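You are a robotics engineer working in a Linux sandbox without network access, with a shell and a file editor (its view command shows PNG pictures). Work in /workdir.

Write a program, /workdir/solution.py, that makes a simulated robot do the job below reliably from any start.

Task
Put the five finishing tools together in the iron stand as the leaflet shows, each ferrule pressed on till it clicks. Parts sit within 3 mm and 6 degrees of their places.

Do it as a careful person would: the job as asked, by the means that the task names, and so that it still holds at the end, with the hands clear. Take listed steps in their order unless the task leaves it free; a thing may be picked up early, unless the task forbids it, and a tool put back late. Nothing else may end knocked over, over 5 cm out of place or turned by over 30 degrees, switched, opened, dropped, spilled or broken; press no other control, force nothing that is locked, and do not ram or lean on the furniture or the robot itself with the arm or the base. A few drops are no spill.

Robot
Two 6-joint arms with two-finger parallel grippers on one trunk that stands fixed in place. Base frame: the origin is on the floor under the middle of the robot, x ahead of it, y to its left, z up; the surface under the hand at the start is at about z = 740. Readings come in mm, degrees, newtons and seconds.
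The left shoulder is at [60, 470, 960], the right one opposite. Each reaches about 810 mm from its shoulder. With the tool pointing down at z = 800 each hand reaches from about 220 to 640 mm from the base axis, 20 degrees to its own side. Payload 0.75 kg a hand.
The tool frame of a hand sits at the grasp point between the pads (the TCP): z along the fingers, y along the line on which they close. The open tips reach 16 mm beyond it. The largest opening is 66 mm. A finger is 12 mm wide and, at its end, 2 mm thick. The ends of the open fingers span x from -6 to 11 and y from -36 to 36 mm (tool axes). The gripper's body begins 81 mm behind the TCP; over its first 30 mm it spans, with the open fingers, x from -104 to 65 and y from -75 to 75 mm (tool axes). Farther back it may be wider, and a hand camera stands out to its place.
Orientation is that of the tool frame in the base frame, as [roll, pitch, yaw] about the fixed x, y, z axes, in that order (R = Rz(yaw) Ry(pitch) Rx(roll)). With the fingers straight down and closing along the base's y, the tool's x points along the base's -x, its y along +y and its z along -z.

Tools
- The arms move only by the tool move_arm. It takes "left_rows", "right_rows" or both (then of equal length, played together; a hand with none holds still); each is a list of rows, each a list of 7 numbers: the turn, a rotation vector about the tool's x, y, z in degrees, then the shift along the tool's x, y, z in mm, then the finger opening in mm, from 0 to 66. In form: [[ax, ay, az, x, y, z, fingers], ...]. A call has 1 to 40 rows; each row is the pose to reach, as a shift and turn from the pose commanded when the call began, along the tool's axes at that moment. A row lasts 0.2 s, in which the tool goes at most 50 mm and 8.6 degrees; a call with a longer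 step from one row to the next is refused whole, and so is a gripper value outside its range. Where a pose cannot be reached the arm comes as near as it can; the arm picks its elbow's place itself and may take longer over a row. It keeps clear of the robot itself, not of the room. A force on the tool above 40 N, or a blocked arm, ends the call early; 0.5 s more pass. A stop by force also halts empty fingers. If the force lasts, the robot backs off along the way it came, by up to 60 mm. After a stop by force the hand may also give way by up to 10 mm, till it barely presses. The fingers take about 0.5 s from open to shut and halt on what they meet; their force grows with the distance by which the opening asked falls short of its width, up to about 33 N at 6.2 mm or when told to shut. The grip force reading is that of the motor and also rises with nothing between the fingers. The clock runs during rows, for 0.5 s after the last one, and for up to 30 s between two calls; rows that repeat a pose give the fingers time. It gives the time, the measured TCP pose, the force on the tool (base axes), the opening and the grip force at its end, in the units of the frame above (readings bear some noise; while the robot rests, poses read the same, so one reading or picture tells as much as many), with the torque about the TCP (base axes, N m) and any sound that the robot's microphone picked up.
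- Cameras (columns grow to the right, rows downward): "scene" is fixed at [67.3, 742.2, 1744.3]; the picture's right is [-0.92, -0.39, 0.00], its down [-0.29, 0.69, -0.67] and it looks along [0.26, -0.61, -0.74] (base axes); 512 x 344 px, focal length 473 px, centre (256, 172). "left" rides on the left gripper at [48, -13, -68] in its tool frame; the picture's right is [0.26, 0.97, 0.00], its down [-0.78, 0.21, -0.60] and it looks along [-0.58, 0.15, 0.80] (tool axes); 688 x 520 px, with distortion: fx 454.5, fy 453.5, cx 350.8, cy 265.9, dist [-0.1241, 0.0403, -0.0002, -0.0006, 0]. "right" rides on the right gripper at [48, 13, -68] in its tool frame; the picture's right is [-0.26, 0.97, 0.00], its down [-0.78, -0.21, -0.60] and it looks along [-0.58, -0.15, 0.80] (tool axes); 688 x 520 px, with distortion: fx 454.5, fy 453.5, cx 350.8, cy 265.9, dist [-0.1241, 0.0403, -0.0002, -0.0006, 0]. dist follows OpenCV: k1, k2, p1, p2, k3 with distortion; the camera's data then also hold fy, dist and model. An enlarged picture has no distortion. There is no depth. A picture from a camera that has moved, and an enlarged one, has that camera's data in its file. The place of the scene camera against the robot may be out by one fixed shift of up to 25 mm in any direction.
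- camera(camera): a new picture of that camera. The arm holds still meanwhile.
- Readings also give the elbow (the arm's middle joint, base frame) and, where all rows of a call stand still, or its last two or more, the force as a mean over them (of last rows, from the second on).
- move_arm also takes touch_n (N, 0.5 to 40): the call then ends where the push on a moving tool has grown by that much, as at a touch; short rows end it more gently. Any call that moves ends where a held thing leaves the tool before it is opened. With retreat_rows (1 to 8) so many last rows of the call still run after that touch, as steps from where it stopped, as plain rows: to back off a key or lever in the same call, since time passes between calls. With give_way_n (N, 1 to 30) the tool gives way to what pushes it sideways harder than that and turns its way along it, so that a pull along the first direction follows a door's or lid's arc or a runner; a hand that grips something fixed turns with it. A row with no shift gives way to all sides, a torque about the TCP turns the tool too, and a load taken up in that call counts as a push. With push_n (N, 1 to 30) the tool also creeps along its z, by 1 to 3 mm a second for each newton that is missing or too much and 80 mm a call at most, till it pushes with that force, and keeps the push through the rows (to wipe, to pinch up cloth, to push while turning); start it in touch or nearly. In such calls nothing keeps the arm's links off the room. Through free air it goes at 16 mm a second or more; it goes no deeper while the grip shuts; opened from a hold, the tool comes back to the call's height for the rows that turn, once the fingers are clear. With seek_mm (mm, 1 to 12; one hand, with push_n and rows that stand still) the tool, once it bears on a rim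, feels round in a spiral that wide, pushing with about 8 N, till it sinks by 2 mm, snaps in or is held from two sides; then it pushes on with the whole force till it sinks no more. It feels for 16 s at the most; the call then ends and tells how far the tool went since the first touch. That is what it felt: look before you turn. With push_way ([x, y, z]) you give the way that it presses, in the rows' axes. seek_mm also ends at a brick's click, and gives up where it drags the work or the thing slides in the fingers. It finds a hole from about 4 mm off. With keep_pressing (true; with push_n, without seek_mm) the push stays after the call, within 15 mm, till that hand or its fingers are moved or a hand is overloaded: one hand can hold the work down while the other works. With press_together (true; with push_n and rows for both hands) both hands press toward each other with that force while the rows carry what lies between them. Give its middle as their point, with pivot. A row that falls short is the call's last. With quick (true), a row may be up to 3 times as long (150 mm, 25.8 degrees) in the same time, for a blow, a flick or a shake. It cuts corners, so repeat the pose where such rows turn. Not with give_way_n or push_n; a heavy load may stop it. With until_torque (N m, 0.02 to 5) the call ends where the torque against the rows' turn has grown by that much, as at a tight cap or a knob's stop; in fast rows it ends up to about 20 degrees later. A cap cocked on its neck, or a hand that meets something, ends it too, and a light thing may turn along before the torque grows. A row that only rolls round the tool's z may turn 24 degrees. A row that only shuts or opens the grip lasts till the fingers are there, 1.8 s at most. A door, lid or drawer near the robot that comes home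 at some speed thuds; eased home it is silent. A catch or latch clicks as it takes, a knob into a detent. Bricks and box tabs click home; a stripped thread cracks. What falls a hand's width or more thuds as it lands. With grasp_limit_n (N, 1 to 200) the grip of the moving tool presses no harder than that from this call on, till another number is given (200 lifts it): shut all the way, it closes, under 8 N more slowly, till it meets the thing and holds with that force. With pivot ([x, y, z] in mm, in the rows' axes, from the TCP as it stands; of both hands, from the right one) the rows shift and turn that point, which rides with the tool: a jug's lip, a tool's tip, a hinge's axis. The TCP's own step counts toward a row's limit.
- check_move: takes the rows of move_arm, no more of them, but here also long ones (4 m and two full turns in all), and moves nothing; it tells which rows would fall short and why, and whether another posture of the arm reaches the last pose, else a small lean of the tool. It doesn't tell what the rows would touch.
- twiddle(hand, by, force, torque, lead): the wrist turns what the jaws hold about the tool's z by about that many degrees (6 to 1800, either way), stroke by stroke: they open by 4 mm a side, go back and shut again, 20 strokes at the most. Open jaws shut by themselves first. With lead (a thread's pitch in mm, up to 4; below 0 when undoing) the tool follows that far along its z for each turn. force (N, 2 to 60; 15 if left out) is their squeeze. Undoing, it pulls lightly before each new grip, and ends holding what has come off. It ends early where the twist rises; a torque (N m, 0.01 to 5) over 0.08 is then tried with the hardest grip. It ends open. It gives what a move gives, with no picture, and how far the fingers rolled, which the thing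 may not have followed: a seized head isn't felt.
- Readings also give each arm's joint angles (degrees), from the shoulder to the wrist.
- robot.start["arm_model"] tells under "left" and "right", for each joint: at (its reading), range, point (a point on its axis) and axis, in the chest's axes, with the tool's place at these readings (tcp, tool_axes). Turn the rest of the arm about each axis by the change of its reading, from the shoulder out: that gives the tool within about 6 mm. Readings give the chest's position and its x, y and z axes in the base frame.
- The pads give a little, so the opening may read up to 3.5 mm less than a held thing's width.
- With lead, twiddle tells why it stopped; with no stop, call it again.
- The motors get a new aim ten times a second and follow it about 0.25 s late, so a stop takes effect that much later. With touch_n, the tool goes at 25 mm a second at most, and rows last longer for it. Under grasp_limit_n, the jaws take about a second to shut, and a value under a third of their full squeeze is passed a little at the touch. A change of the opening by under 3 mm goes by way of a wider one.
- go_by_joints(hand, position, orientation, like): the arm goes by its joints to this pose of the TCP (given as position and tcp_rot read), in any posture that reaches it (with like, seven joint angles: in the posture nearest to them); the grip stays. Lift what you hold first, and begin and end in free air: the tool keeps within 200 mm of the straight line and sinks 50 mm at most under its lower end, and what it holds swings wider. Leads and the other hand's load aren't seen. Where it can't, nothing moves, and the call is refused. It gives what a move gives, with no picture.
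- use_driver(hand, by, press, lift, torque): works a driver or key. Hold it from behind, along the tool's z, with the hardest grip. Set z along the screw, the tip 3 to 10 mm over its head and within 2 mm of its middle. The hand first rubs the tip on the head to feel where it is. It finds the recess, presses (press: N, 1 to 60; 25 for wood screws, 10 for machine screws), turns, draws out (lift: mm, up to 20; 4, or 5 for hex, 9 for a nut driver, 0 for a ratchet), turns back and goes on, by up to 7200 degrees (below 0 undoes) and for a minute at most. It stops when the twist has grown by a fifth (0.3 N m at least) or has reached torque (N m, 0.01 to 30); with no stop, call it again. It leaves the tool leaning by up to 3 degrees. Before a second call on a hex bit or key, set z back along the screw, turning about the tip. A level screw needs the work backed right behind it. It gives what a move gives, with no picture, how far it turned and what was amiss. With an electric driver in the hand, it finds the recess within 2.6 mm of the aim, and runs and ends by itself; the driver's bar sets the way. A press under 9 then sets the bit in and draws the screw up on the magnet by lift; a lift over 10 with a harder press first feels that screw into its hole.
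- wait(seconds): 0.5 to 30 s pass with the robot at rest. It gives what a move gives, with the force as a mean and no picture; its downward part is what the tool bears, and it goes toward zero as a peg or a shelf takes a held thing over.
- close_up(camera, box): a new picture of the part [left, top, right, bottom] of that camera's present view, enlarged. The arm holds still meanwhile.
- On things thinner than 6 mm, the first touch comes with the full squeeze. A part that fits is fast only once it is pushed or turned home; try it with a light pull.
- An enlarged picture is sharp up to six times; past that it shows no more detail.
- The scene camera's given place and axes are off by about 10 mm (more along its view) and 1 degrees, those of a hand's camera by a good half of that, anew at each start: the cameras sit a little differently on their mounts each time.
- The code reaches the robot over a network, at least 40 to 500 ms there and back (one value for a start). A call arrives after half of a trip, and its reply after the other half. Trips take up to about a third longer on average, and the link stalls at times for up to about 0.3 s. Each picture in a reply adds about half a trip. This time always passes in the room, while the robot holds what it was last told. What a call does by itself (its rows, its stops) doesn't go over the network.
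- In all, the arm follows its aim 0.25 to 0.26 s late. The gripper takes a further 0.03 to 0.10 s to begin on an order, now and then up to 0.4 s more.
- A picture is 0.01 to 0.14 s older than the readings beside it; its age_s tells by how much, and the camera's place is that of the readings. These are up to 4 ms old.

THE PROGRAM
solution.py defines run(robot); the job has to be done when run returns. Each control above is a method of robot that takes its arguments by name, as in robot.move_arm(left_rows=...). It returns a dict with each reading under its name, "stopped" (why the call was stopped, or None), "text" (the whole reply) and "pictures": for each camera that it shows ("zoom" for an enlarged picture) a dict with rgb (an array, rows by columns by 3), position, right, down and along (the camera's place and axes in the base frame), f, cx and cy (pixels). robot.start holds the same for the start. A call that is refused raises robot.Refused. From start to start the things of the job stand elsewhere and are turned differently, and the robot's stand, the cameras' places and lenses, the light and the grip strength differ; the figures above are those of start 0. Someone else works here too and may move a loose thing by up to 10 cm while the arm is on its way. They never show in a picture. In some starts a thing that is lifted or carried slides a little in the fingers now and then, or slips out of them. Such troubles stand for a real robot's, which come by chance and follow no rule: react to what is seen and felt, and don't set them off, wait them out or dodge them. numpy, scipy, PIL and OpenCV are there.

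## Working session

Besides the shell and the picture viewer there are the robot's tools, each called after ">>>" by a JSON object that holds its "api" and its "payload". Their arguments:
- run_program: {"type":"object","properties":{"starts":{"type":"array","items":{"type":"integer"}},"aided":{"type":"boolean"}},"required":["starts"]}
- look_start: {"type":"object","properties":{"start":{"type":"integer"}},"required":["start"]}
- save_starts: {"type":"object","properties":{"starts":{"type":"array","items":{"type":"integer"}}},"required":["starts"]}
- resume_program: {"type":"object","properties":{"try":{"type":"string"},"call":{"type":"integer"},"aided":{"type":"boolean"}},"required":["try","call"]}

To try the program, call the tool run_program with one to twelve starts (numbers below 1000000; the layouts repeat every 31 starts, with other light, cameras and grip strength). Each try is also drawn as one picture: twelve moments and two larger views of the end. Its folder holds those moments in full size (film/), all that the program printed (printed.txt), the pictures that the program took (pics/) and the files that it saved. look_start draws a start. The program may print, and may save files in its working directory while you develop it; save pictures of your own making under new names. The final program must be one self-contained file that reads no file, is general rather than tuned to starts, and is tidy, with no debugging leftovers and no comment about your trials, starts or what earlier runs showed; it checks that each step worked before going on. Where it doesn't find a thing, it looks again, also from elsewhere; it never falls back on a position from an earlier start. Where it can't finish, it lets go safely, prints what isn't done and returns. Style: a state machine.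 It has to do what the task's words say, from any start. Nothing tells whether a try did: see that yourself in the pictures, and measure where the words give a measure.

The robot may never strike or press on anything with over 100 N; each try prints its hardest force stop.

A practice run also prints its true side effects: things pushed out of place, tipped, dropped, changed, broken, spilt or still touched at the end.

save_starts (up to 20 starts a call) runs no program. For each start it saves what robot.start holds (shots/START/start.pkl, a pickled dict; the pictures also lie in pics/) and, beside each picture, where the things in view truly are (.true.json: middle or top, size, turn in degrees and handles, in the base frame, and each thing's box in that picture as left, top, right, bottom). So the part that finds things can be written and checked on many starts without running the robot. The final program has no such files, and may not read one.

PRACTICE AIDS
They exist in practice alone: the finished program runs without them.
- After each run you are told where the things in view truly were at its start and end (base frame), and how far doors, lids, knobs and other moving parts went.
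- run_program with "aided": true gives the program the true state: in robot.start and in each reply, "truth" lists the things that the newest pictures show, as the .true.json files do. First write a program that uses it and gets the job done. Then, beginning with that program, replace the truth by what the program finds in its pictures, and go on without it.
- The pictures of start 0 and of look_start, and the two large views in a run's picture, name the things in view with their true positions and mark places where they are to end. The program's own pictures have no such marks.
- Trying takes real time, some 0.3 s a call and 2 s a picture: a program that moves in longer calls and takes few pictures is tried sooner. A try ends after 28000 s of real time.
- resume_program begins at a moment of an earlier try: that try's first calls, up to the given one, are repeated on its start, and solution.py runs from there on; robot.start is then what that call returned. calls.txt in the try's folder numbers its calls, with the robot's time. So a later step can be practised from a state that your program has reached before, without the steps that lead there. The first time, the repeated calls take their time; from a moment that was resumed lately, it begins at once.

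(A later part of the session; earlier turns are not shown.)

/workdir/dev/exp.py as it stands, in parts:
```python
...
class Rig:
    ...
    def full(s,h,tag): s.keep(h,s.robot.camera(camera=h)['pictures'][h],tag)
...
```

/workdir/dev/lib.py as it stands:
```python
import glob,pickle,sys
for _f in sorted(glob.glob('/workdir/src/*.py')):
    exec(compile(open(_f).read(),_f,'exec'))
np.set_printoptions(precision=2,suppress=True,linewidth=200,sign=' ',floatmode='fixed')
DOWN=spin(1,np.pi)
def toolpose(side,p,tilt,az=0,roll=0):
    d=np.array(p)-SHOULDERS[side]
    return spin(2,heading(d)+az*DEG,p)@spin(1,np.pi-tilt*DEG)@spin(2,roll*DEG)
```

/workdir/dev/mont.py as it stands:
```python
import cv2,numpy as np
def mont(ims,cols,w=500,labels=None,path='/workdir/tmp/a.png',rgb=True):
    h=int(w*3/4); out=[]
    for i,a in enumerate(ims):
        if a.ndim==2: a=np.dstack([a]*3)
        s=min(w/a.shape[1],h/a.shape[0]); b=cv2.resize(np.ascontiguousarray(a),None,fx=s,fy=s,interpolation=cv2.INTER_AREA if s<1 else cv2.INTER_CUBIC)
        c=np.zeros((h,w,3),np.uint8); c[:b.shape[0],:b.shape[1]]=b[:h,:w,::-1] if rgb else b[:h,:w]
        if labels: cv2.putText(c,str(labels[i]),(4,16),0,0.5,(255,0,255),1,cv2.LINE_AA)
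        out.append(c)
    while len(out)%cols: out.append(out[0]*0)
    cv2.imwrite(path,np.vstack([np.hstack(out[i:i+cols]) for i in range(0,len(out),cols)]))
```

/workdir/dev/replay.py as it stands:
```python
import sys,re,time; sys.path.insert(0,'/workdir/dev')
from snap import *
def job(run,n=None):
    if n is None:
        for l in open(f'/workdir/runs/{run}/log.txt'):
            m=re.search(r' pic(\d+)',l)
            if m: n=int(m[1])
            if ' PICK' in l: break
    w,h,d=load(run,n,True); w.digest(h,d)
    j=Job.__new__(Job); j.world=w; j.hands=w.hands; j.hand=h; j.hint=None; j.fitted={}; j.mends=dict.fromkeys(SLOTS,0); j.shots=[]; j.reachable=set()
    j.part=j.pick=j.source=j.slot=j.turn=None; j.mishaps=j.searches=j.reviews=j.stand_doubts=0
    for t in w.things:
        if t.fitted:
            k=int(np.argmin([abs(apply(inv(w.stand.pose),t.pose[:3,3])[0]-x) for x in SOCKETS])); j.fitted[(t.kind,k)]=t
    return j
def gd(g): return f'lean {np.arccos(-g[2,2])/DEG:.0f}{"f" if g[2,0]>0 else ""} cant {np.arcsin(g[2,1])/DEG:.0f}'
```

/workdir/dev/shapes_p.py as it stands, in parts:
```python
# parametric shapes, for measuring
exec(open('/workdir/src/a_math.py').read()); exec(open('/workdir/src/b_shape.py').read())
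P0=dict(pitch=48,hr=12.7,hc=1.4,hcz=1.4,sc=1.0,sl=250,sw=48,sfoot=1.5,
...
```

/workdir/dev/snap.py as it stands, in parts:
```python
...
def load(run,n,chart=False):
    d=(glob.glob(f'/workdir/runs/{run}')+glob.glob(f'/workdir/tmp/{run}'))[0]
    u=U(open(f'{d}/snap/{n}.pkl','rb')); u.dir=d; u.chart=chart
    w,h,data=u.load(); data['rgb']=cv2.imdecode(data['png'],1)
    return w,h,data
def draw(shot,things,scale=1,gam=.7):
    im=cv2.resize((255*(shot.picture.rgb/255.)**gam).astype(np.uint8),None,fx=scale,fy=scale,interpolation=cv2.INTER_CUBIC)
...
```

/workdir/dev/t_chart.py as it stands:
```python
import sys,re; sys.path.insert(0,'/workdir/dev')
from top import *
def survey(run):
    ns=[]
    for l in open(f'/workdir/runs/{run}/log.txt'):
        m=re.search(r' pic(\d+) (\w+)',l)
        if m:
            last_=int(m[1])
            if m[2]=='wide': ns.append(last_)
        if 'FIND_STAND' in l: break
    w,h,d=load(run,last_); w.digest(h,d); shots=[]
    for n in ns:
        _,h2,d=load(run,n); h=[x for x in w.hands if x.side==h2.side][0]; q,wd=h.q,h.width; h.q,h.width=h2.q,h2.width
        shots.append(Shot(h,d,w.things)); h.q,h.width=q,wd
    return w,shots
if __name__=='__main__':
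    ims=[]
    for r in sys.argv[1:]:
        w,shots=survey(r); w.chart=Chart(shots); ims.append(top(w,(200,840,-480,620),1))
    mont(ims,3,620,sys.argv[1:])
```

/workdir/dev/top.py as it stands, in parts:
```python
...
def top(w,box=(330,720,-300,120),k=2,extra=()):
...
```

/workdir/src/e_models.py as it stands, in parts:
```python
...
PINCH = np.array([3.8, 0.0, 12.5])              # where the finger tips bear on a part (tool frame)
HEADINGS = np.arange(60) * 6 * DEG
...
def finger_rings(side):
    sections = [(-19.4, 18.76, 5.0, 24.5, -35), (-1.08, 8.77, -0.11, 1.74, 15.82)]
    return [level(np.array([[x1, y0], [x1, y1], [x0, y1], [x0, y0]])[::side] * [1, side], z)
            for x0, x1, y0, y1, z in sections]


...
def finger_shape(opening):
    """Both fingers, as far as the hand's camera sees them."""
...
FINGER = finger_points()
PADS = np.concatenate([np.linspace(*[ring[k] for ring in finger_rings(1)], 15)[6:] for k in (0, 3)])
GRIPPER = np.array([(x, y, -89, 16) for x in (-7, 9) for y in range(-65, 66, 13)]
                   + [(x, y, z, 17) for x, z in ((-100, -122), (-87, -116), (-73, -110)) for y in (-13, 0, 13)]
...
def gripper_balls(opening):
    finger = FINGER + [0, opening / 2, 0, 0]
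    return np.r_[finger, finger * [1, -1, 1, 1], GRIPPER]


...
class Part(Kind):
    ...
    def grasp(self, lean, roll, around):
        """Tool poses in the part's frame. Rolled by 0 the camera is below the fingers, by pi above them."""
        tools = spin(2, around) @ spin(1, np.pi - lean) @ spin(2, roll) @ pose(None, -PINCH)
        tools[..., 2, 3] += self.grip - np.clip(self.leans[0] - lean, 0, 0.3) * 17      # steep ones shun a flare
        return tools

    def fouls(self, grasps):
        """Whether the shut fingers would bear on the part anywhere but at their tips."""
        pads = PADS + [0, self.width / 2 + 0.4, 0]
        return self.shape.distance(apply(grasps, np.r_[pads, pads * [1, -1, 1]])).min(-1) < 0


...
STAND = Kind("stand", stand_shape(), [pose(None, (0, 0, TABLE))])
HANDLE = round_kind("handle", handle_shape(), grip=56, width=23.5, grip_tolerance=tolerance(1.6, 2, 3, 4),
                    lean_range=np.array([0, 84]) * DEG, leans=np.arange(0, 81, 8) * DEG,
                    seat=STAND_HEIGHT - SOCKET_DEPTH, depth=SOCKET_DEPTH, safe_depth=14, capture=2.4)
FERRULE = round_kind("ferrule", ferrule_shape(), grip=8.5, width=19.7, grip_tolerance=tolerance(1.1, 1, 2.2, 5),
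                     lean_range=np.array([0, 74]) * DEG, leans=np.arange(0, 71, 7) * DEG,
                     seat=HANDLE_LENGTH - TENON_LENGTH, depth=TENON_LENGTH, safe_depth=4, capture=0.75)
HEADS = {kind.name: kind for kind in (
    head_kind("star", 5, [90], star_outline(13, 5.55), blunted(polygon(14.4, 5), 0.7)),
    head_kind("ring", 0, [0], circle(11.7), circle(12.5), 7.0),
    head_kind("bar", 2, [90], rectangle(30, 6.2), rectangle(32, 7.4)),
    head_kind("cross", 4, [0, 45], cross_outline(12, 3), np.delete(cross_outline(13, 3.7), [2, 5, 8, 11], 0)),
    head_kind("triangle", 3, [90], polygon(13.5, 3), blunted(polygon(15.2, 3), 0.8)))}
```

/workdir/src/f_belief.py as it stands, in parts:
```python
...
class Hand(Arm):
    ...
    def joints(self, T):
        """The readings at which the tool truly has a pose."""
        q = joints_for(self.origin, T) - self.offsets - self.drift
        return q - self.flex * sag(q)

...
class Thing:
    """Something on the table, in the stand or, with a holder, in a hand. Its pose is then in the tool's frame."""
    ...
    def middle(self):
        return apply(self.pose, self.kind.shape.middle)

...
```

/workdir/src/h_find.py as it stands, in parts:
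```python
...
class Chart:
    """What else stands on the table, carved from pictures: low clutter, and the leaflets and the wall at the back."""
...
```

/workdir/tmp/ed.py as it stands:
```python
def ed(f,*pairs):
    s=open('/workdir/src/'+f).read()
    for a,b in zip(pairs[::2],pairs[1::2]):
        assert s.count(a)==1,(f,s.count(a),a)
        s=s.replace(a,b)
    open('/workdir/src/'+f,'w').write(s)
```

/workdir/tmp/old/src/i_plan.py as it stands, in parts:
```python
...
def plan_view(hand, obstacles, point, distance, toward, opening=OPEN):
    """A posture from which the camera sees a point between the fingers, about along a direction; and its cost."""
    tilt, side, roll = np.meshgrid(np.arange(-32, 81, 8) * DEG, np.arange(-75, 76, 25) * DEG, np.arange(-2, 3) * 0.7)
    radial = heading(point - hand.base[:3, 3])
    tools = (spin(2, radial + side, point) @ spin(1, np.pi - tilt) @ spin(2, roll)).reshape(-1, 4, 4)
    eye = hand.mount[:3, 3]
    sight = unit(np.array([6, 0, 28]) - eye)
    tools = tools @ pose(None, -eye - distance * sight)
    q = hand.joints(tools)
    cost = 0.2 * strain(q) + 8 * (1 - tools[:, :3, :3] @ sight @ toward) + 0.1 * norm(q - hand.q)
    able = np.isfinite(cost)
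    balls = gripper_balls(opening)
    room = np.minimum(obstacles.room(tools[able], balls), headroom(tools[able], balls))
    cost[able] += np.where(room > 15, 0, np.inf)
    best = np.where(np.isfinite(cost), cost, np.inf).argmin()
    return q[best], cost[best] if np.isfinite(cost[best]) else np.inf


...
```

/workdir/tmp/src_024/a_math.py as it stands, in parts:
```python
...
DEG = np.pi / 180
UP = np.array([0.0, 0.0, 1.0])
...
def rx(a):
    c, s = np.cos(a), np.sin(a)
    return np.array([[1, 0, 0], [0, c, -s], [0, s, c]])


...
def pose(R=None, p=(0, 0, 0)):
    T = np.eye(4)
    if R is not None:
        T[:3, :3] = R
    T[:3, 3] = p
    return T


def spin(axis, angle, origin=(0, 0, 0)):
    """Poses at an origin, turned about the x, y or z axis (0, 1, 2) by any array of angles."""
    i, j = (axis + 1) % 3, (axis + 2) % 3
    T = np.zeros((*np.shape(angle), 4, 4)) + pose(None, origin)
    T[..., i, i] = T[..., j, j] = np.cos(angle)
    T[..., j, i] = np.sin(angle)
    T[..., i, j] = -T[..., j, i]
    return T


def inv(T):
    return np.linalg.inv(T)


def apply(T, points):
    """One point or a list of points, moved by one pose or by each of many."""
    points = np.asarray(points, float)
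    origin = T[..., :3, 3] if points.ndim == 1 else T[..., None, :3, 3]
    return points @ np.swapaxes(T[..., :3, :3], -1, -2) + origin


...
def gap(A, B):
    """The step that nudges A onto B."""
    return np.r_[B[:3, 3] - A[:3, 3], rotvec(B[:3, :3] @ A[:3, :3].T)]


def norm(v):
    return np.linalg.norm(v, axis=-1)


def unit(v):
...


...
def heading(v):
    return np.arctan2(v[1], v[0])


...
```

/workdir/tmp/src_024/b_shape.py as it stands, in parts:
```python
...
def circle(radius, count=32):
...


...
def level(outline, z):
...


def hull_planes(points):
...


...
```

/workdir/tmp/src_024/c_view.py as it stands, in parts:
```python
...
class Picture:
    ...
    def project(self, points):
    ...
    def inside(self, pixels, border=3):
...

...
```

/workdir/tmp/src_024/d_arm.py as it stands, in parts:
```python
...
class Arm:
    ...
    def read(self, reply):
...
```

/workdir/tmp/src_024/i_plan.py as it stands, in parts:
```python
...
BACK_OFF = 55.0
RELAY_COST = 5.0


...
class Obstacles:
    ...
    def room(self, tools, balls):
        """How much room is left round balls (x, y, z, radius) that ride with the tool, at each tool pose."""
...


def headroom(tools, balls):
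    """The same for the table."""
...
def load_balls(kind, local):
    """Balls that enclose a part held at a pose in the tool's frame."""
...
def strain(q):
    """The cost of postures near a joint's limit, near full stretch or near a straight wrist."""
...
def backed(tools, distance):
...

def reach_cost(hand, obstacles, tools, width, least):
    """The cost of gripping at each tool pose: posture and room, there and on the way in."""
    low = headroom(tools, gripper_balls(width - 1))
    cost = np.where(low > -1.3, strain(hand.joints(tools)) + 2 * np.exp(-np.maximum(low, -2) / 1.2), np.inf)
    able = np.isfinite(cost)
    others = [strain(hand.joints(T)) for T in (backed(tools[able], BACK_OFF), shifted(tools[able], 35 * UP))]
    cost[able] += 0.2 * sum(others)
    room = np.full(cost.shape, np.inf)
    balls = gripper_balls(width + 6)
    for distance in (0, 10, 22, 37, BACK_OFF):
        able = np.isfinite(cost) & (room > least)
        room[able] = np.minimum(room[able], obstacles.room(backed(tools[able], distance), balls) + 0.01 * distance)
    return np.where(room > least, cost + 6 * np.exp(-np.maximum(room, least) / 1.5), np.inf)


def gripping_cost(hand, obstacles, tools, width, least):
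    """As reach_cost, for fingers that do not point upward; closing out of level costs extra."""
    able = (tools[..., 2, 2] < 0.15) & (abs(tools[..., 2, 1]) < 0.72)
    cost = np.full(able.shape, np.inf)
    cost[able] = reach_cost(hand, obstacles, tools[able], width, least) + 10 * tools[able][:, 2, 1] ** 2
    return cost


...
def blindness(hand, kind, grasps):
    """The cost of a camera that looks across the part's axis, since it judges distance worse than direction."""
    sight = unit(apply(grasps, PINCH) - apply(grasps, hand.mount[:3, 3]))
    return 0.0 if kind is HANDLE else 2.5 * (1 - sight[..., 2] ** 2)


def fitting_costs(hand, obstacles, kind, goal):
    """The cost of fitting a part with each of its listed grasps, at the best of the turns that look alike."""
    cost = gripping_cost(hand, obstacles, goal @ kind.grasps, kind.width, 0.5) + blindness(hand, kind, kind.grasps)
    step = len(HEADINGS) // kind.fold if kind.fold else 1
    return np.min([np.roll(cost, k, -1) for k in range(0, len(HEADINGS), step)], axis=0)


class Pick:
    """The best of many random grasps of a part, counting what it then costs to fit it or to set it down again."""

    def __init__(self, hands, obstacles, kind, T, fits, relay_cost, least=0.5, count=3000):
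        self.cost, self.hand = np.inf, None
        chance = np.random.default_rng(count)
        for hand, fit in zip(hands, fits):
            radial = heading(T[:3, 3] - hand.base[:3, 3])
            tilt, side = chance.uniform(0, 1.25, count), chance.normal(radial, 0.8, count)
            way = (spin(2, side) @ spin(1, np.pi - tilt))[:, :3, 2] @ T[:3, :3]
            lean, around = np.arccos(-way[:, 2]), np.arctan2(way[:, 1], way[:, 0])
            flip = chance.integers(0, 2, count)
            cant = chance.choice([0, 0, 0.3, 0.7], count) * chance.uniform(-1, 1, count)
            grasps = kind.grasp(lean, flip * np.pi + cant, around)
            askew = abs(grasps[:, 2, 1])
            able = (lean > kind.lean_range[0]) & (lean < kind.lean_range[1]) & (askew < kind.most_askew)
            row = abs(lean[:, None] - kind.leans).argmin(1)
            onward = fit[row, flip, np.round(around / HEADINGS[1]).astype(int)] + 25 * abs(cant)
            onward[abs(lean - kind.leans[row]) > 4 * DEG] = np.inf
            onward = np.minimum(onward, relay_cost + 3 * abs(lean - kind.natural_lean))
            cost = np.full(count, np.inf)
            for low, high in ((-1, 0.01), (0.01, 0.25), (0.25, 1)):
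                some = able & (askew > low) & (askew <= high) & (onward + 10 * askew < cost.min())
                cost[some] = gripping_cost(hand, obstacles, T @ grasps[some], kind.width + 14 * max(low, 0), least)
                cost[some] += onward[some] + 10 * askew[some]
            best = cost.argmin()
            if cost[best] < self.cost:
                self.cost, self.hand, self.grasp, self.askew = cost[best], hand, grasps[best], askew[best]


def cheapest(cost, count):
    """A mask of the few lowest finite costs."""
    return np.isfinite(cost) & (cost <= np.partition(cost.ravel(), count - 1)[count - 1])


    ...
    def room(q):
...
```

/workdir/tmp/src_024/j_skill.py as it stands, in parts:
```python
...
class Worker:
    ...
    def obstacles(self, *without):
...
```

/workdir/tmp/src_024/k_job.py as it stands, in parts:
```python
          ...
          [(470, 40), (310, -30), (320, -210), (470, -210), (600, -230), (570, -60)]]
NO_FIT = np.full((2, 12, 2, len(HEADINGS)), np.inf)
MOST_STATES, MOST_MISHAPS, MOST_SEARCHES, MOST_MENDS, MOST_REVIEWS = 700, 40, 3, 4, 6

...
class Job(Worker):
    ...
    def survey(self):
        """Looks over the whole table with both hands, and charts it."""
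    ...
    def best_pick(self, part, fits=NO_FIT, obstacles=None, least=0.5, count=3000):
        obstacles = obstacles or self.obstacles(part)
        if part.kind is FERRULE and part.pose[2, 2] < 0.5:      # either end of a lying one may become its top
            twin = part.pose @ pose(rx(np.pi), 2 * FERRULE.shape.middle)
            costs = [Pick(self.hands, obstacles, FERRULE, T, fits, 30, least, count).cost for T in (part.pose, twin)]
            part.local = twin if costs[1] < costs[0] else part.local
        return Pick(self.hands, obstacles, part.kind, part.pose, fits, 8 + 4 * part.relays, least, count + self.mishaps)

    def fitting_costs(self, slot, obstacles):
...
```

```bash
cd /workdir; export OMP_NUM_THREADS=1; python - <<'E'
import sys; sys.path.insert(0,'tmp')
from ed import ed
ed('e_models.py',
'''PADS = np.concatenate([np.linspace(*[ring[k] for ring in finger_rings(1)], 15)[6:] for k in (0, 3)])
''','''PADS = np.linspace(*[np.linspace(ring[0], ring[3], 3) for ring in finger_rings(1)], 15)[6:].reshape(-1, 3)
''')
ed('i_plan.py',
'''    sight = unit(apply(grasps, PINCH) - apply(grasps, hand.mount[:3, 3]))
    return 0.0 if kind is HANDLE else 2.5 * (1 - sight[..., 2] ** 2)
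''','''    cameras = grasps @ hand.mount
    sight = unit(apply(grasps, PINCH) - cameras[..., :3, 3])
    unseen = ~hand.lens.inside(hand.lens.project(inv(cameras)[..., :3, 3]), -30)
    return 12.0 * unseen + (kind is not HANDLE) * 2.5 * (1 - sight[..., 2] ** 2)
''',
'''    """The cost of a camera that looks across the part's axis, since it judges distance worse than direction."""''',
'''    """The cost of a camera that misses the part's lower end, or looks across its axis and so must judge distance."""''',
'''    return np.min([np.roll(cost, k, -1) for k in range(0, len(HEADINGS), step)], axis=0)
''','''    return np.min([np.roll(cost, k, -1) for k in range(0, len(HEADINGS), step)], axis=0) + kind.fouling
''',
'''    def __init__(self, hands, obstacles, kind, T, fits, relay_cost, least=0.5, count=3000):
        self.cost, self.hand = np.inf, None
        chance = np.random.default_rng(count)
''','''    def __init__(self, hands, obstacles, part, fits=NO_FIT, least=0.5, count=3000):
        self.cost, self.hand = np.inf, None
        kind, T, chance = part.kind, part.pose, np.random.default_rng(count)
''',
'''            onward = np.minimum(onward, relay_cost + 3 * abs(lean - kind.natural_lean))
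''','''            onward = np.minimum(onward, RELAY_COST + 4 * part.relays + 3 * abs(lean - kind.natural_lean))
            for tool in part.failed_grips:
                onward += 4 * np.exp(6 * (np.trace(inv(tool) @ T @ grasps, axis1=1, axis2=2) - 4))
''',
'''                cost[some] += onward[some] + 10 * askew[some]
            best = cost.argmin()
''','''                cost[some] += onward[some] + 10 * askew[some]
                some &= np.isfinite(cost)
                cost[some] += np.where(kind.fouls(kind.grasp(lean[some], flip[some] * np.pi, around[some])), np.inf, 0)
            best = cost.argmin()
''',
'''RELAY_COST = 5.0
''','''RELAY_COST = 8.0
NO_FIT = np.full((2, 12, 2, len(HEADINGS)), np.inf)
''',
'''def reach_cost(hand, obstacles, tools, width, least):
    """The cost of gripping at each tool pose: posture and room, there and on the way in."""
    low = headroom(tools, gripper_balls(width - 1))
''','''def reach_cost(hand, obstacles, tools, opening, least):
    """The cost of bringing the fingers to each tool pose: posture and room, there and on the way in."""
    low = headroom(tools, gripper_balls(max(opening - 7, 0)))
''',
'''    balls = gripper_balls(width + 6)
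    for distance in (0, 10''','''    balls = gripper_balls(opening)
    for distance in (0, 10''',
'''    """As reach_cost, for fingers that do not point upward; closing out of level costs extra."""''',
'''    """The same for gripping, with fingers that do not point upward; closing out of level costs extra."""''',
'''tools[able], width, least) + 10 * tools''','''tools[able], width + 6, least) + 10 * tools''',
'''def cheapest(cost, count):''','''class Shove:
    """The best of many random strokes of the shut fingers over the table that push a part to where it can be taken."""

    STEP, LONGEST, LIFT = 2.0, 80, 2.5

    def __init__(self, hands, obstacles, part, count=12000):
        self.cost, self.hand = np.inf, None
        outcomes = {}
        for hand in hands:
            for cost, tool, stroke, T in self.strokes(hand, obstacles, part, count):
                move = gap(part.pose, T)
                key = tuple(np.round((apply(T, 30 * UP)[:2] / 9).tolist() + [move[5] / (18 * DEG)]))
                outcomes[key] = min(outcomes.get(key, (np.inf,)), (cost, hand, tool, stroke, T), key=lambda way: way[0])
        roomy = lambda T: min(obstacles.distance(apply(T, part.kind.grip * UP)[None])[0], 45)
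        for cost, hand, tool, stroke, T in sorted(outcomes.values(), key=lambda way: way[0] - roomy(way[4]))[:150]:
            cost += RELAY_COST - 0.15 * roomy(T) + 5
            if cost < self.cost:
                cost += min(Pick(hands, obstacles, Thing(part.kind, T), least=2, count=700).cost - RELAY_COST, 25)
            if cost < self.cost:
                self.cost, self.hand, self.stroke, self.result = cost, hand, stroke, T
                self.grasp = inv(part.pose) @ tool

    def strokes(self, hand, obstacles, part, count):
        """Feasible strokes: the cost of each, the tool's pose at its start, its shift, and the part's pose after it."""
        chance, balls, shut = np.random.default_rng(count), gripper_balls(0), finger_shape(0)
        body = load_balls(part.kind, np.eye(4))
        side = chance.normal(heading(part.middle - hand.base[:3, 3]), 0.7, count)
        tools = spin(2, side) @ spin(1, np.pi - chance.uniform(0, 1.1, count)) @ spin(2, chance.uniform(-3, 3, count))
        ways = spin(2, chance.uniform(0, 2 * np.pi, count))[:, :3, 0]
        targets = apply(part.pose, chance.uniform(0.15, 0.9, (count, 1)) * 2 * part.kind.shape.middle)
        tools[:, :3, 3] = targets - ways * chance.uniform(10, 40, (count, 1)) - tools[:, :3, :3] @ PINCH
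        tools[:, 2, 3] += self.LIFT - headroom(tools, balls)
        costs = reach_cost(hand, obstacles, tools, 0, 1.5)
        able = np.flatnonzero(np.isfinite(costs))
        for distance in (0, 10, 22):
            able = able[self.contact(backed(tools[able], distance), part.pose, body)[0] < -2.5]
        able = able[np.argsort(costs[able])[:1500]]
        poses = np.tile(part.pose, (count, 1, 1))
        tight = min(obstacles.room(part.pose, body), 0) - 1
        for step in range(1, int(self.LONGEST / self.STEP) + 1):
            now = tools[able] + spin(2, np.zeros(len(able)), ways[able] * step * self.STEP) - np.eye(4)
            depth, normal, point = self.contact(now, poses[able], body)
            poses[able] = self.pushed(poses[able], part.kind, np.maximum(depth, 0), normal, point, ways[able])
            fine = (depth < 0) | (abs(normal[:, 2]) < 0.75)
            fine &= (obstacles.room(now, balls) > 1.5) & (obstacles.room(poses[able], body) > tight)
            fine &= np.isfinite(strain(hand.joints(now))) & ((depth > -1) | (step * self.STEP < 26))
            able, now, depth = able[fine], now[fine], depth[fine]
            for k, tool in zip(able[depth > 0], now[depth > 0]) if step % 4 == 0 else ():
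                cost = 0.3 * costs[k] + 0.02 * step * self.STEP
                yield cost, tools[k], ways[k] * step * self.STEP, poses[k].copy()

    @staticmethod
    def contact(tools, poses, body):
        """How deep the shut fingers reach into a part's balls, and the normal and the place of that touch."""
        centres = apply(inv(tools) @ poses, body[:, :3])
        beyond = centres @ SHUT_FINGERS[:, :3].T + SHUT_FINGERS[:, 3]
        depths = body[:, 3] - np.where(beyond.max(-1) > 0, norm(np.maximum(beyond, 0)), beyond.max(-1))
        rows, deepest = np.arange(len(tools)), depths.argmax(1)
        normals = unit(np.exp(np.minimum(beyond[rows, deepest], 20) / 1.5) @ SHUT_FINGERS[:, :3])
        points = centres[rows, deepest] - normals * body[deepest, 3:]
        turned = lambda vectors: np.einsum("nij,nj->ni", tools[:, :3, :3], vectors)
        return depths[rows, deepest], turned(normals), turned(points) + tools[:, :3, 3]

    @staticmethod
    def pushed(poses, kind, depths, normals, points, ways):
        """How parts slide and turn on the table as fingers that hardly slip push them out of their way."""
        pivots = apply(poses, kind.shape.middle * (1.4 if kind.name in HEADS else 1))
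        along = unit(unit(normals * [1, 1, 0]) + ways)
        moves = along * (depths / np.maximum((along * normals).sum(1), 0.5))[:, None]
        levers = np.cross(UP, points - pivots) / (0.7 * kind.shape.radius)
        turns = (levers * moves).sum(1) / (1 + norm(levers) ** 2)
        shifts = moves - levers * turns[:, None]
        return spin(2, turns / (0.7 * kind.shape.radius), pivots + shifts) @ spin(2, 0 * turns, -pivots) @ poses


def cheapest(cost, count):''')
ed('e_models.py','''GRIPPER = np.array(''','''SHUT_FINGERS = hull_planes(np.concatenate([ring[1:3] * [1, side, 1] for ring in finger_rings(1) for side in (1, -1)]))
GRIPPER = np.array(''')
ed('a_math.py','''    """Poses at an origin, turned about the x, y or z axis (0, 1, 2) by any array of angles."""
    i, j = (axis + 1) % 3, (axis + 2) % 3
    T = np.zeros((*np.shape(angle), 4, 4)) + pose(None, origin)
''','''    """Poses at one origin or many, turned about the x, y or z axis (0, 1, 2) by any array of angles."""
    i, j = (axis + 1) % 3, (axis + 2) % 3
    T = np.zeros((*np.shape(angle), 4, 4)) + np.eye(4)
    T[..., :3, 3] = origin
''')
ed('k_job.py','''NO_FIT = np.full((2, 12, 2, len(HEADINGS)), np.inf)
''','',
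'''            twin = part.pose @ pose(rx(np.pi), 2 * FERRULE.shape.middle)
            costs = [Pick(self.hands, obstacles, FERRULE, T, fits, 30, least, count).cost for T in (part.pose, twin)]
            part.local = twin if costs[1] < costs[0] else part.local
        return Pick(self.hands, obstacles, part.kind, part.pose, fits, 8 + 4 * part.relays, least, count + self.mishaps)
''','''            twins = [Thing(FERRULE, part.pose @ T) for T in (np.eye(4), pose(rx(np.pi), 2 * FERRULE.shape.middle))]
            part.local = min(twins, key=lambda twin: Pick(self.hands, obstacles, twin, fits, least, count).cost).pose
        return Pick(self.hands, obstacles, part, fits, least, count + self.mishaps)
''')
E
cat > dev/t_shove.py <<'E'
import sys,time; sys.path.insert(0,'/workdir/dev')
from replay import *; from top import top
from t_chart import survey
ims=[]
for a in sys.argv[1:]:
    run,name=a.split(':'); j=job(run); w,shots=survey(run); j.world.chart=Chart(shots)
    part=[t for t in j.world.things if t.name==name][0]; ob=j.obstacles(part)
    print(a,part.middle,'pick',j.best_pick(part,count=10000).cost); t=time.time(); s=Shove(j.hands,ob,part)
    print(f' {time.time()-t:.1f}s cost {s.cost:.1f}')
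    if not s.hand: continue
    T=part.pose@s.grasp; print(' ',s.hand.side,'tilt',np.arccos(-T[2,2])/DEG,'stroke',s.stroke,'move',gap(part.pose,s.result)/[1,1,1,DEG,DEG,DEG],'then pick',Pick(j.hands,ob,Thing(part.kind,s.result)).cost)
    tip=np.concatenate([finger_rings(k)[1] for k in(1,-1)]); mid=np.concatenate([np.linspace(*finger_rings(k),3)[1] for k in(1,-1)])
    ex=[apply(s.result,p) for p in part.kind.shape.pieces[:3]]+[apply(T,tip),apply(T,mid),apply(T,tip)+s.stroke]; x,y=part.middle[:2]
    ims.append(top(j.world,(x-90,x+90,y-120,y+120),3,ex))
mont(ims,min(3,len(ims)),600,sys.argv[1:])
E
python dev/t_shove.py 024_start33:bar 024_start49:triangle 024_start50:triangle 024_start32:triangle 024_start35:ring 024_start49:bar
```

```text
Traceback (most recent call last):
  File "/workdir/dev/t_shove.py", line 8, in <module>
    print(a,part.middle,'pick',j.best_pick(part,count=10000).cost); t=time.time(); s=Shove(j.hands,ob,part)
                               ~~~~~~~~~~~^^^^^^^^^^^^^^^^^^
  File "/workdir/src/k_job.py", line 157, in best_pick
    return Pick(self.hands, obstacles, part, fits, least, count + self.mishaps)
  File "/workdir/src/i_plan.py", line 140, in __init__
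    for tool in part.failed_grips:
                ^^^^^^^^^^^^^^^^^
AttributeError: 'Thing' object has no attribute 'failed_grips'
```

View /workdir/tmp/a.png

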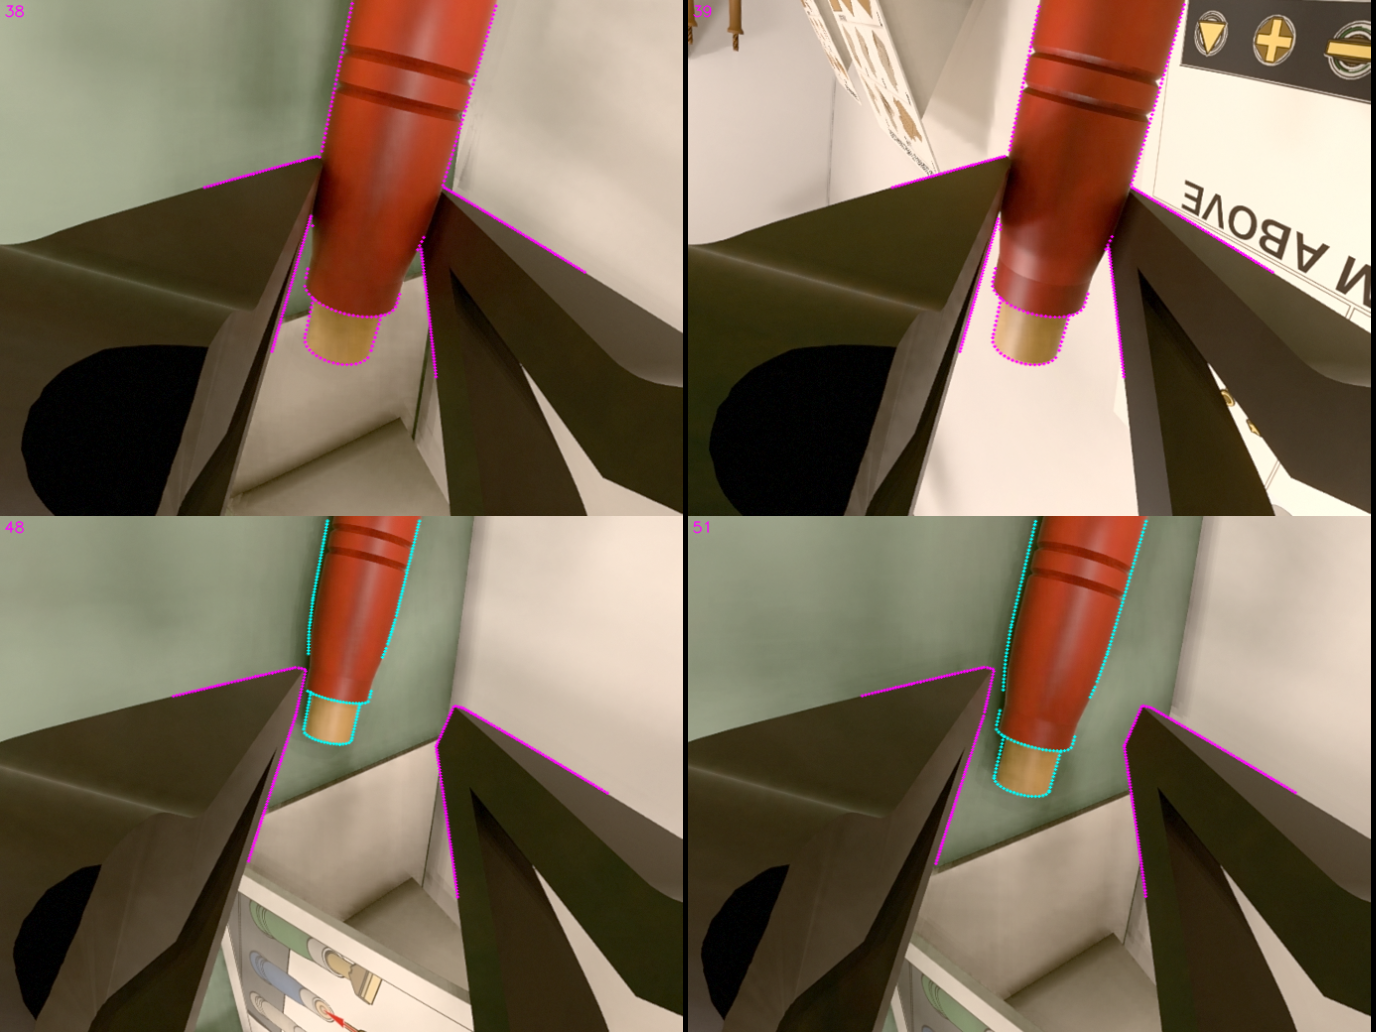

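```bash
cd /workdir; export OMP_NUM_THREADS=1; python - <<'E'
s=open('dev/snap.py').read()
s=s.replace("    return w,h,data\n","    for t in w.things:\n        for k,v in vars(Thing(STAND,np.eye(4))).items(): vars(t).setdefault(k,v)\n    return w,h,data\n")
open('dev/snap.py','w').write(s)
E
python dev/t_shove.py 024_start33:bar 024_start49:triangle 024_start50:triangle 024_start32:triangle 024_start35:ring 024_start49:bar
```

```text
024_start33:bar [ 574.71 -123.20  745.52] pick inf
 2.2s cost 36.4
  right tilt 13.7766213583933 stroke [ 15.99   0.69   0.00] move [ 7.83  1.97  0.00 -0.00 -0.00 -1.96] then pick inf
024_start49:triangle [560.18 -42.47 749.34] pick inf
 1.3s cost 34.7
  right tilt 18.885494747986645 stroke [-5.51 15.02  0.00] move [-4.42  6.90  0.00 -0.00  0.00 -4.20] then pick inf
024_start50:triangle [616.22 -45.79 749.74] pick inf
 0.6s cost 31.8
  right tilt 32.63147777846995 stroke [ 6.56  4.58  0.00] move [ 4.91  1.62  0.00 -0.00 -0.00  5.57] then pick infTraceback (most recent call last):
  File "/workdir/dev/t_shove.py", line 7, in <module>
    part=[t for t in j.world.things if t.name==name][0]; ob=j.obstacles(part)
         ~~~~~~~~~~~~~~~~~~~~~~~~~~~~~~~~~~~~~~~~~~~^^^
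IndexError: list index out of range
```

```bash
cd /workdir; export OMP_NUM_THREADS=1; cat > tmp/d.py <<'E'
import sys,time,inspect; sys.path.insert(0,'/workdir/dev')
from replay import *; from top import top
from t_chart import survey
import lib
src=open('/workdir/src/i_plan.py').read(); src=src[src.index('class Shove'):src.index('def cheapest(')]
src=src.replace("        for distance in (0, 10, 22):","        print(hand.side,'start',len(able))\n        for distance in (0, 10, 22):").replace("        poses = np.tile","        print(' clear',len(able)); K=np.zeros(5,int)\n        poses = np.tile").replace("            able, now, depth =","            K+=[((depth>0)&(abs(normal[:,2])>=.75)).sum(),(obstacles.room(now, balls) <= 1.5).sum(),(obstacles.room(poses[able], body) <= tight).sum(),np.isinf(strain(hand.joints(now))).sum(),((depth<=-1)&(step*2>=26)).sum()]\n            if step in(5,10,15,20,40): print('  ',step,fine.sum(),(fine&(depth>0)).sum(),'steep/grip/part/joint/lost',K)\n            able, now, depth =")
exec(src)
ims=[]
for a in sys.argv[1:]:
    run,name=a.split(':'); j=job(run); w,shots=survey(run); j.world.chart=Chart(shots)
    part=[t for t in j.world.things if t.name==name][0]; ob=j.obstacles(part); print(a); s=Shove(j.hands,ob,part); x,y=part.middle[:2]
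    ims.append(top(j.world,(x-150,x+120,y-180,y+180),2))
mont(ims,min(3,len(ims)),600,sys.argv[1:])
E
python tmp/d.py 024_start33:bar 024_start49:triangle 024_start50:triangle
```

```text
024_start33:bar
left start 0
 clear 0
   5 0 0 steep/grip/part/joint/lost [ 0  0  0  0  0]
   10 0 0 steep/grip/part/joint/lost [ 0  0  0  0  0]
   15 0 0 steep/grip/part/joint/lost [ 0  0  0  0  0]
   20 0 0 steep/grip/part/joint/lost [ 0  0  0  0  0]
   40 0 0 steep/grip/part/joint/lost [ 0  0  0  0  0]
right start 1096
 clear 559
   5 389 101 steep/grip/part/joint/lost [  11  128   28    9    0]
   10 136 62 steep/grip/part/joint/lost [  22  279  151   13    0]
   15 4 4 steep/grip/part/joint/lost [  22  325  222   14   30]
   20 0 0 steep/grip/part/joint/lost [  22  327  226   14   30]
   40 0 0 steep/grip/part/joint/lost [  22  327  226   14   30]
024_start49:triangle
left start 4
 clear 4
   5 2 0 steep/grip/part/joint/lost [ 0  2  0  0  0]
   10 2 0 steep/grip/part/joint/lost [ 0  2  0  0  0]
   15 0 0 steep/grip/part/joint/lost [ 0  3  0  0  1]
   20 0 0 steep/grip/part/joint/lost [ 0  3  0  0  1]
   40 0 0 steep/grip/part/joint/lost [ 0  3  0  0  1]
right start 423
 clear 268
   5 147 40 steep/grip/part/joint/lost [   2  119    0    1    0]
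   10 55 44 steep/grip/part/joint/lost [   5  206    0    4    0]
   15 8 8 steep/grip/part/joint/lost [   5  249    0    7    1]
   20 2 2 steep/grip/part/joint/lost [   5  255    1    7    1]
   40 1 1 steep/grip/part/joint/lost [   5  256    1    7    1]
024_start50:triangle
left start 1
 clear 1
   5 0 0 steep/grip/part/joint/lost [ 0  1  0  0  0]
   10 0 0 steep/grip/part/joint/lost [ 0  1  0  0  0]
   15 0 0 steep/grip/part/joint/lost [ 0  1  0  0  0]
   20 0 0 steep/grip/part/joint/lost [ 0  1  0  0  0]
   40 0 0 steep/grip/part/joint/lost [ 0  1  0  0  0]
right start 86
 clear 64
   5 28 12 steep/grip/part/joint/lost [  0  14   0  23   0]
   10 8 6 steep/grip/part/joint/lost [  0  21   0  36   0]
   15 1 1 steep/grip/part/joint/lost [  0  22   0  41   1]
   20 1 1 steep/grip/part/joint/lost [  0  22   0  41   1]
   40 0 0 steep/grip/part/joint/lost [  0  23   0  41   1]
```

View /workdir/tmp/a.png

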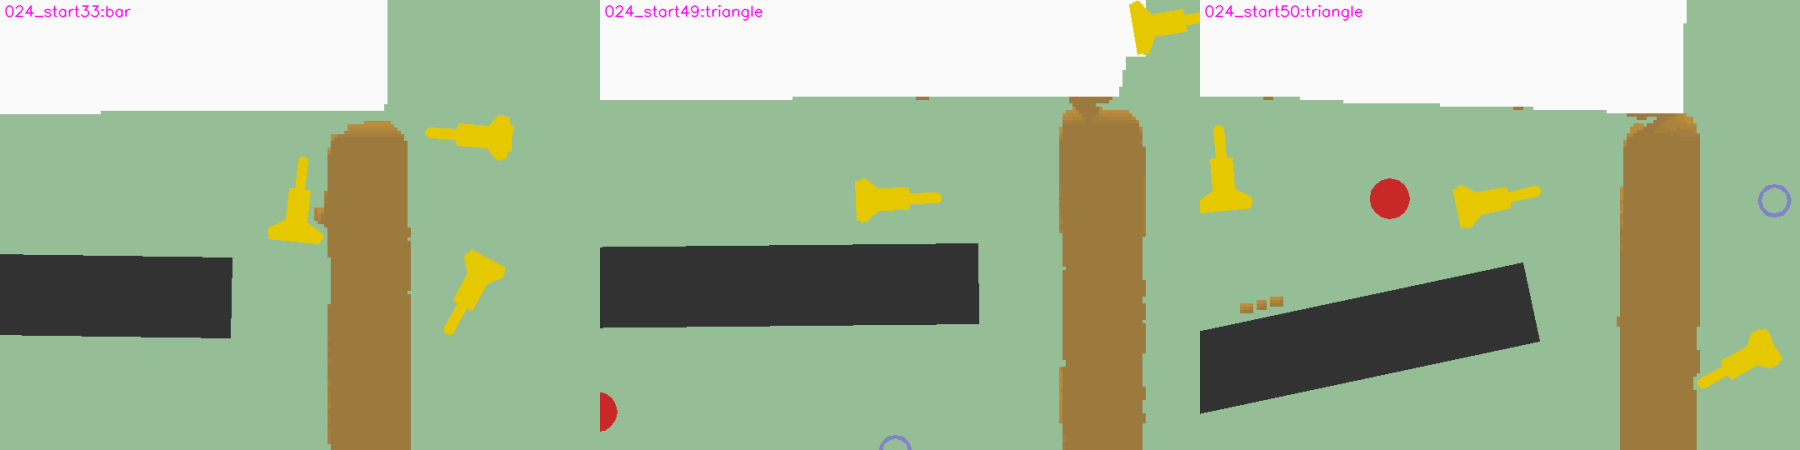

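```bash
cd /workdir; export OMP_NUM_THREADS=1; python - <<'E'
s=open('src/i_plan.py').read()
a=s.index("class Shove:"); b=s.index("    @staticmethod\n    def contact")
s=s[:a]+'''class Shove:
    """The best of many random strokes of the shut fingers over the table that push a part to where it can be taken."""

    STEP, LONGEST, LIFT = 2.0, 80, 2.5

    def __init__(self, hands, obstacles, part, count=30000):
        self.cost, self.hand = np.inf, None
        outcomes = {}
        for hand in hands:
            for cost, tool, stroke, T in self.strokes(hand, obstacles, part, count):
                key = (*np.round(apply(T, 30 * UP)[:2] / 8), round(heading((T @ inv(part.pose))[:2, 0]) / 0.25))
                cost -= 0.15 * min(obstacles.distance(apply(T, part.kind.grip * UP)[None])[0] - 45, 0)
                outcomes[key] = min(outcomes.get(key, (np.inf,)), (cost, hand, tool, stroke, T), key=lambda way: way[0])
        for cost, hand, tool, stroke, T in sorted(outcomes.values(), key=lambda way: way[0])[:200]:
            if cost + RELAY_COST < self.cost:
                cost += min(Pick(hands, obstacles, Thing(part.kind, T), least=1.5, count=2000).cost,
                            35 - 0.05 * norm(stroke))
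                if cost < self.cost:
                    self.cost, self.hand, self.stroke, self.result = cost, hand, stroke, T
                    self.grasp = inv(part.pose) @ tool

    def starts(self, hand, obstacles, part, body, count):
        """Tool poses just over the table beside a part, with their costs."""
        chance = np.random.default_rng(count)
        side = chance.normal(heading(part.middle - hand.base[:3, 3]), 0.7, count)
        tools = spin(2, side) @ spin(1, np.pi - chance.uniform(0, 1.1, count)) @ spin(2, chance.uniform(-3, 3, count))
        aside = chance.uniform(-1, 1, (count, 3)) * (part.kind.shape.radius + 15)
        tools[:, :3, 3] = part.middle + aside - tools[:, :3, :3] @ PINCH
        tools[:, 2, 3] += self.LIFT - headroom(tools, gripper_balls(0))
        tools = tools[abs(self.contact(tools, part.pose, body)[0] + 7) < 4.5]
        for distance in (8, 18):
            tools = tools[self.contact(backed(tools, distance), part.pose, body)[0] < -2.5]
        costs = reach_cost(hand, obstacles, tools, 0, 1.0)
        chosen = np.flatnonzero(np.isfinite(costs))[:500]
        return tools[chosen], costs[chosen]

    def strokes(self, hand, obstacles, part, count):
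        """Feasible strokes: the cost of each, the tool's pose at its start, its shift, and the part's pose after it."""
        body = load_balls(part.kind, np.eye(4))
        tools, costs = (np.repeat(each, 20, 0) for each in self.starts(hand, obstacles, part, body, count))
        ways = np.tile(level(circle(1, 20), 0), (len(tools) // 20, 1))
        poses = np.tile(part.pose, (len(tools), 1, 1))
        able = np.flatnonzero((self.contact(tools, poses, body)[1] * ways).sum(1) > 0)
        tight = min(obstacles.room(part.pose, body), 0) - 3
        for length in np.arange(1, self.LONGEST / self.STEP + 1) * self.STEP:
            now = spin(2, np.zeros(len(able)), ways[able] * length) @ tools[able]
            depth, normal, point = self.contact(now, poses[able], body)
            poses[able] = self.pushed(poses[able], part.kind, np.maximum(depth, 0), normal, point, ways[able])
            fine = np.where(depth > 0, abs(normal[:, 2]) < 0.75, (depth > -1) | (length < 18))
            fine &= (obstacles.room(now, gripper_balls(0)) > 1) & (obstacles.room(poses[able], body) > tight)
            fine &= np.isfinite(strain(hand.joints(now)))
            for k in able[fine & (depth > 0)] if length % 6 == 0 else ():
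                yield 0.2 * costs[k] + 0.02 * length, tools[k], ways[k] * length, poses[k].copy()
            able = able[fine]

'''+s[b:]
open('src/i_plan.py','w').write(s)
E
python dev/t_shove.py 024_start33:bar 024_start49:triangle 024_start50:triangle 024_start35:ring 024_start49:bar
```

```text
024_start33:bar [ 574.71 -123.20  745.52] pick inf
 11.1s cost 13.6
  right tilt 24.976806657544447 stroke [-54.00   0.00   0.00] move [-32.21  24.55   0.00  -0.00  -0.00  28.16] then pick 10.509098025629882
024_start49:triangle [560.18 -42.47 749.34] pick inf
 7.2s cost 36.2
  right tilt 31.812757575645204 stroke [  0.00  78.00   0.00] move [-1.94 71.37  0.00  0.00  0.00  1.71] then pick inf
024_start50:triangle [616.22 -45.79 749.74] pick inf
 3.2s cost 34.7
  right tilt 37.169180311843 stroke [ 17.12   5.56   0.00] move [ 9.15  8.05  0.00 -0.00 -0.00 12.41] then pick inf
024_start35:ring [531.89 -28.07 747.86] pick inf
 10.1s cost 19.9
  right tilt 30.26900570231383 stroke [-78.00   0.00   0.00] move [-53.01  -1.03   0.00   0.00  -0.00  13.68] then pick 13.236595912898862
024_start49:bar [ 666.60 -208.02  746.41] pick 14.489673309841145
 7.9s cost 14.5
  right tilt 36.43671248244486 stroke [-38.83 -28.21   0.00] move [-40.95  -5.51   0.00   0.00   0.00 -41.53] then pick 10.275036689709747
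```

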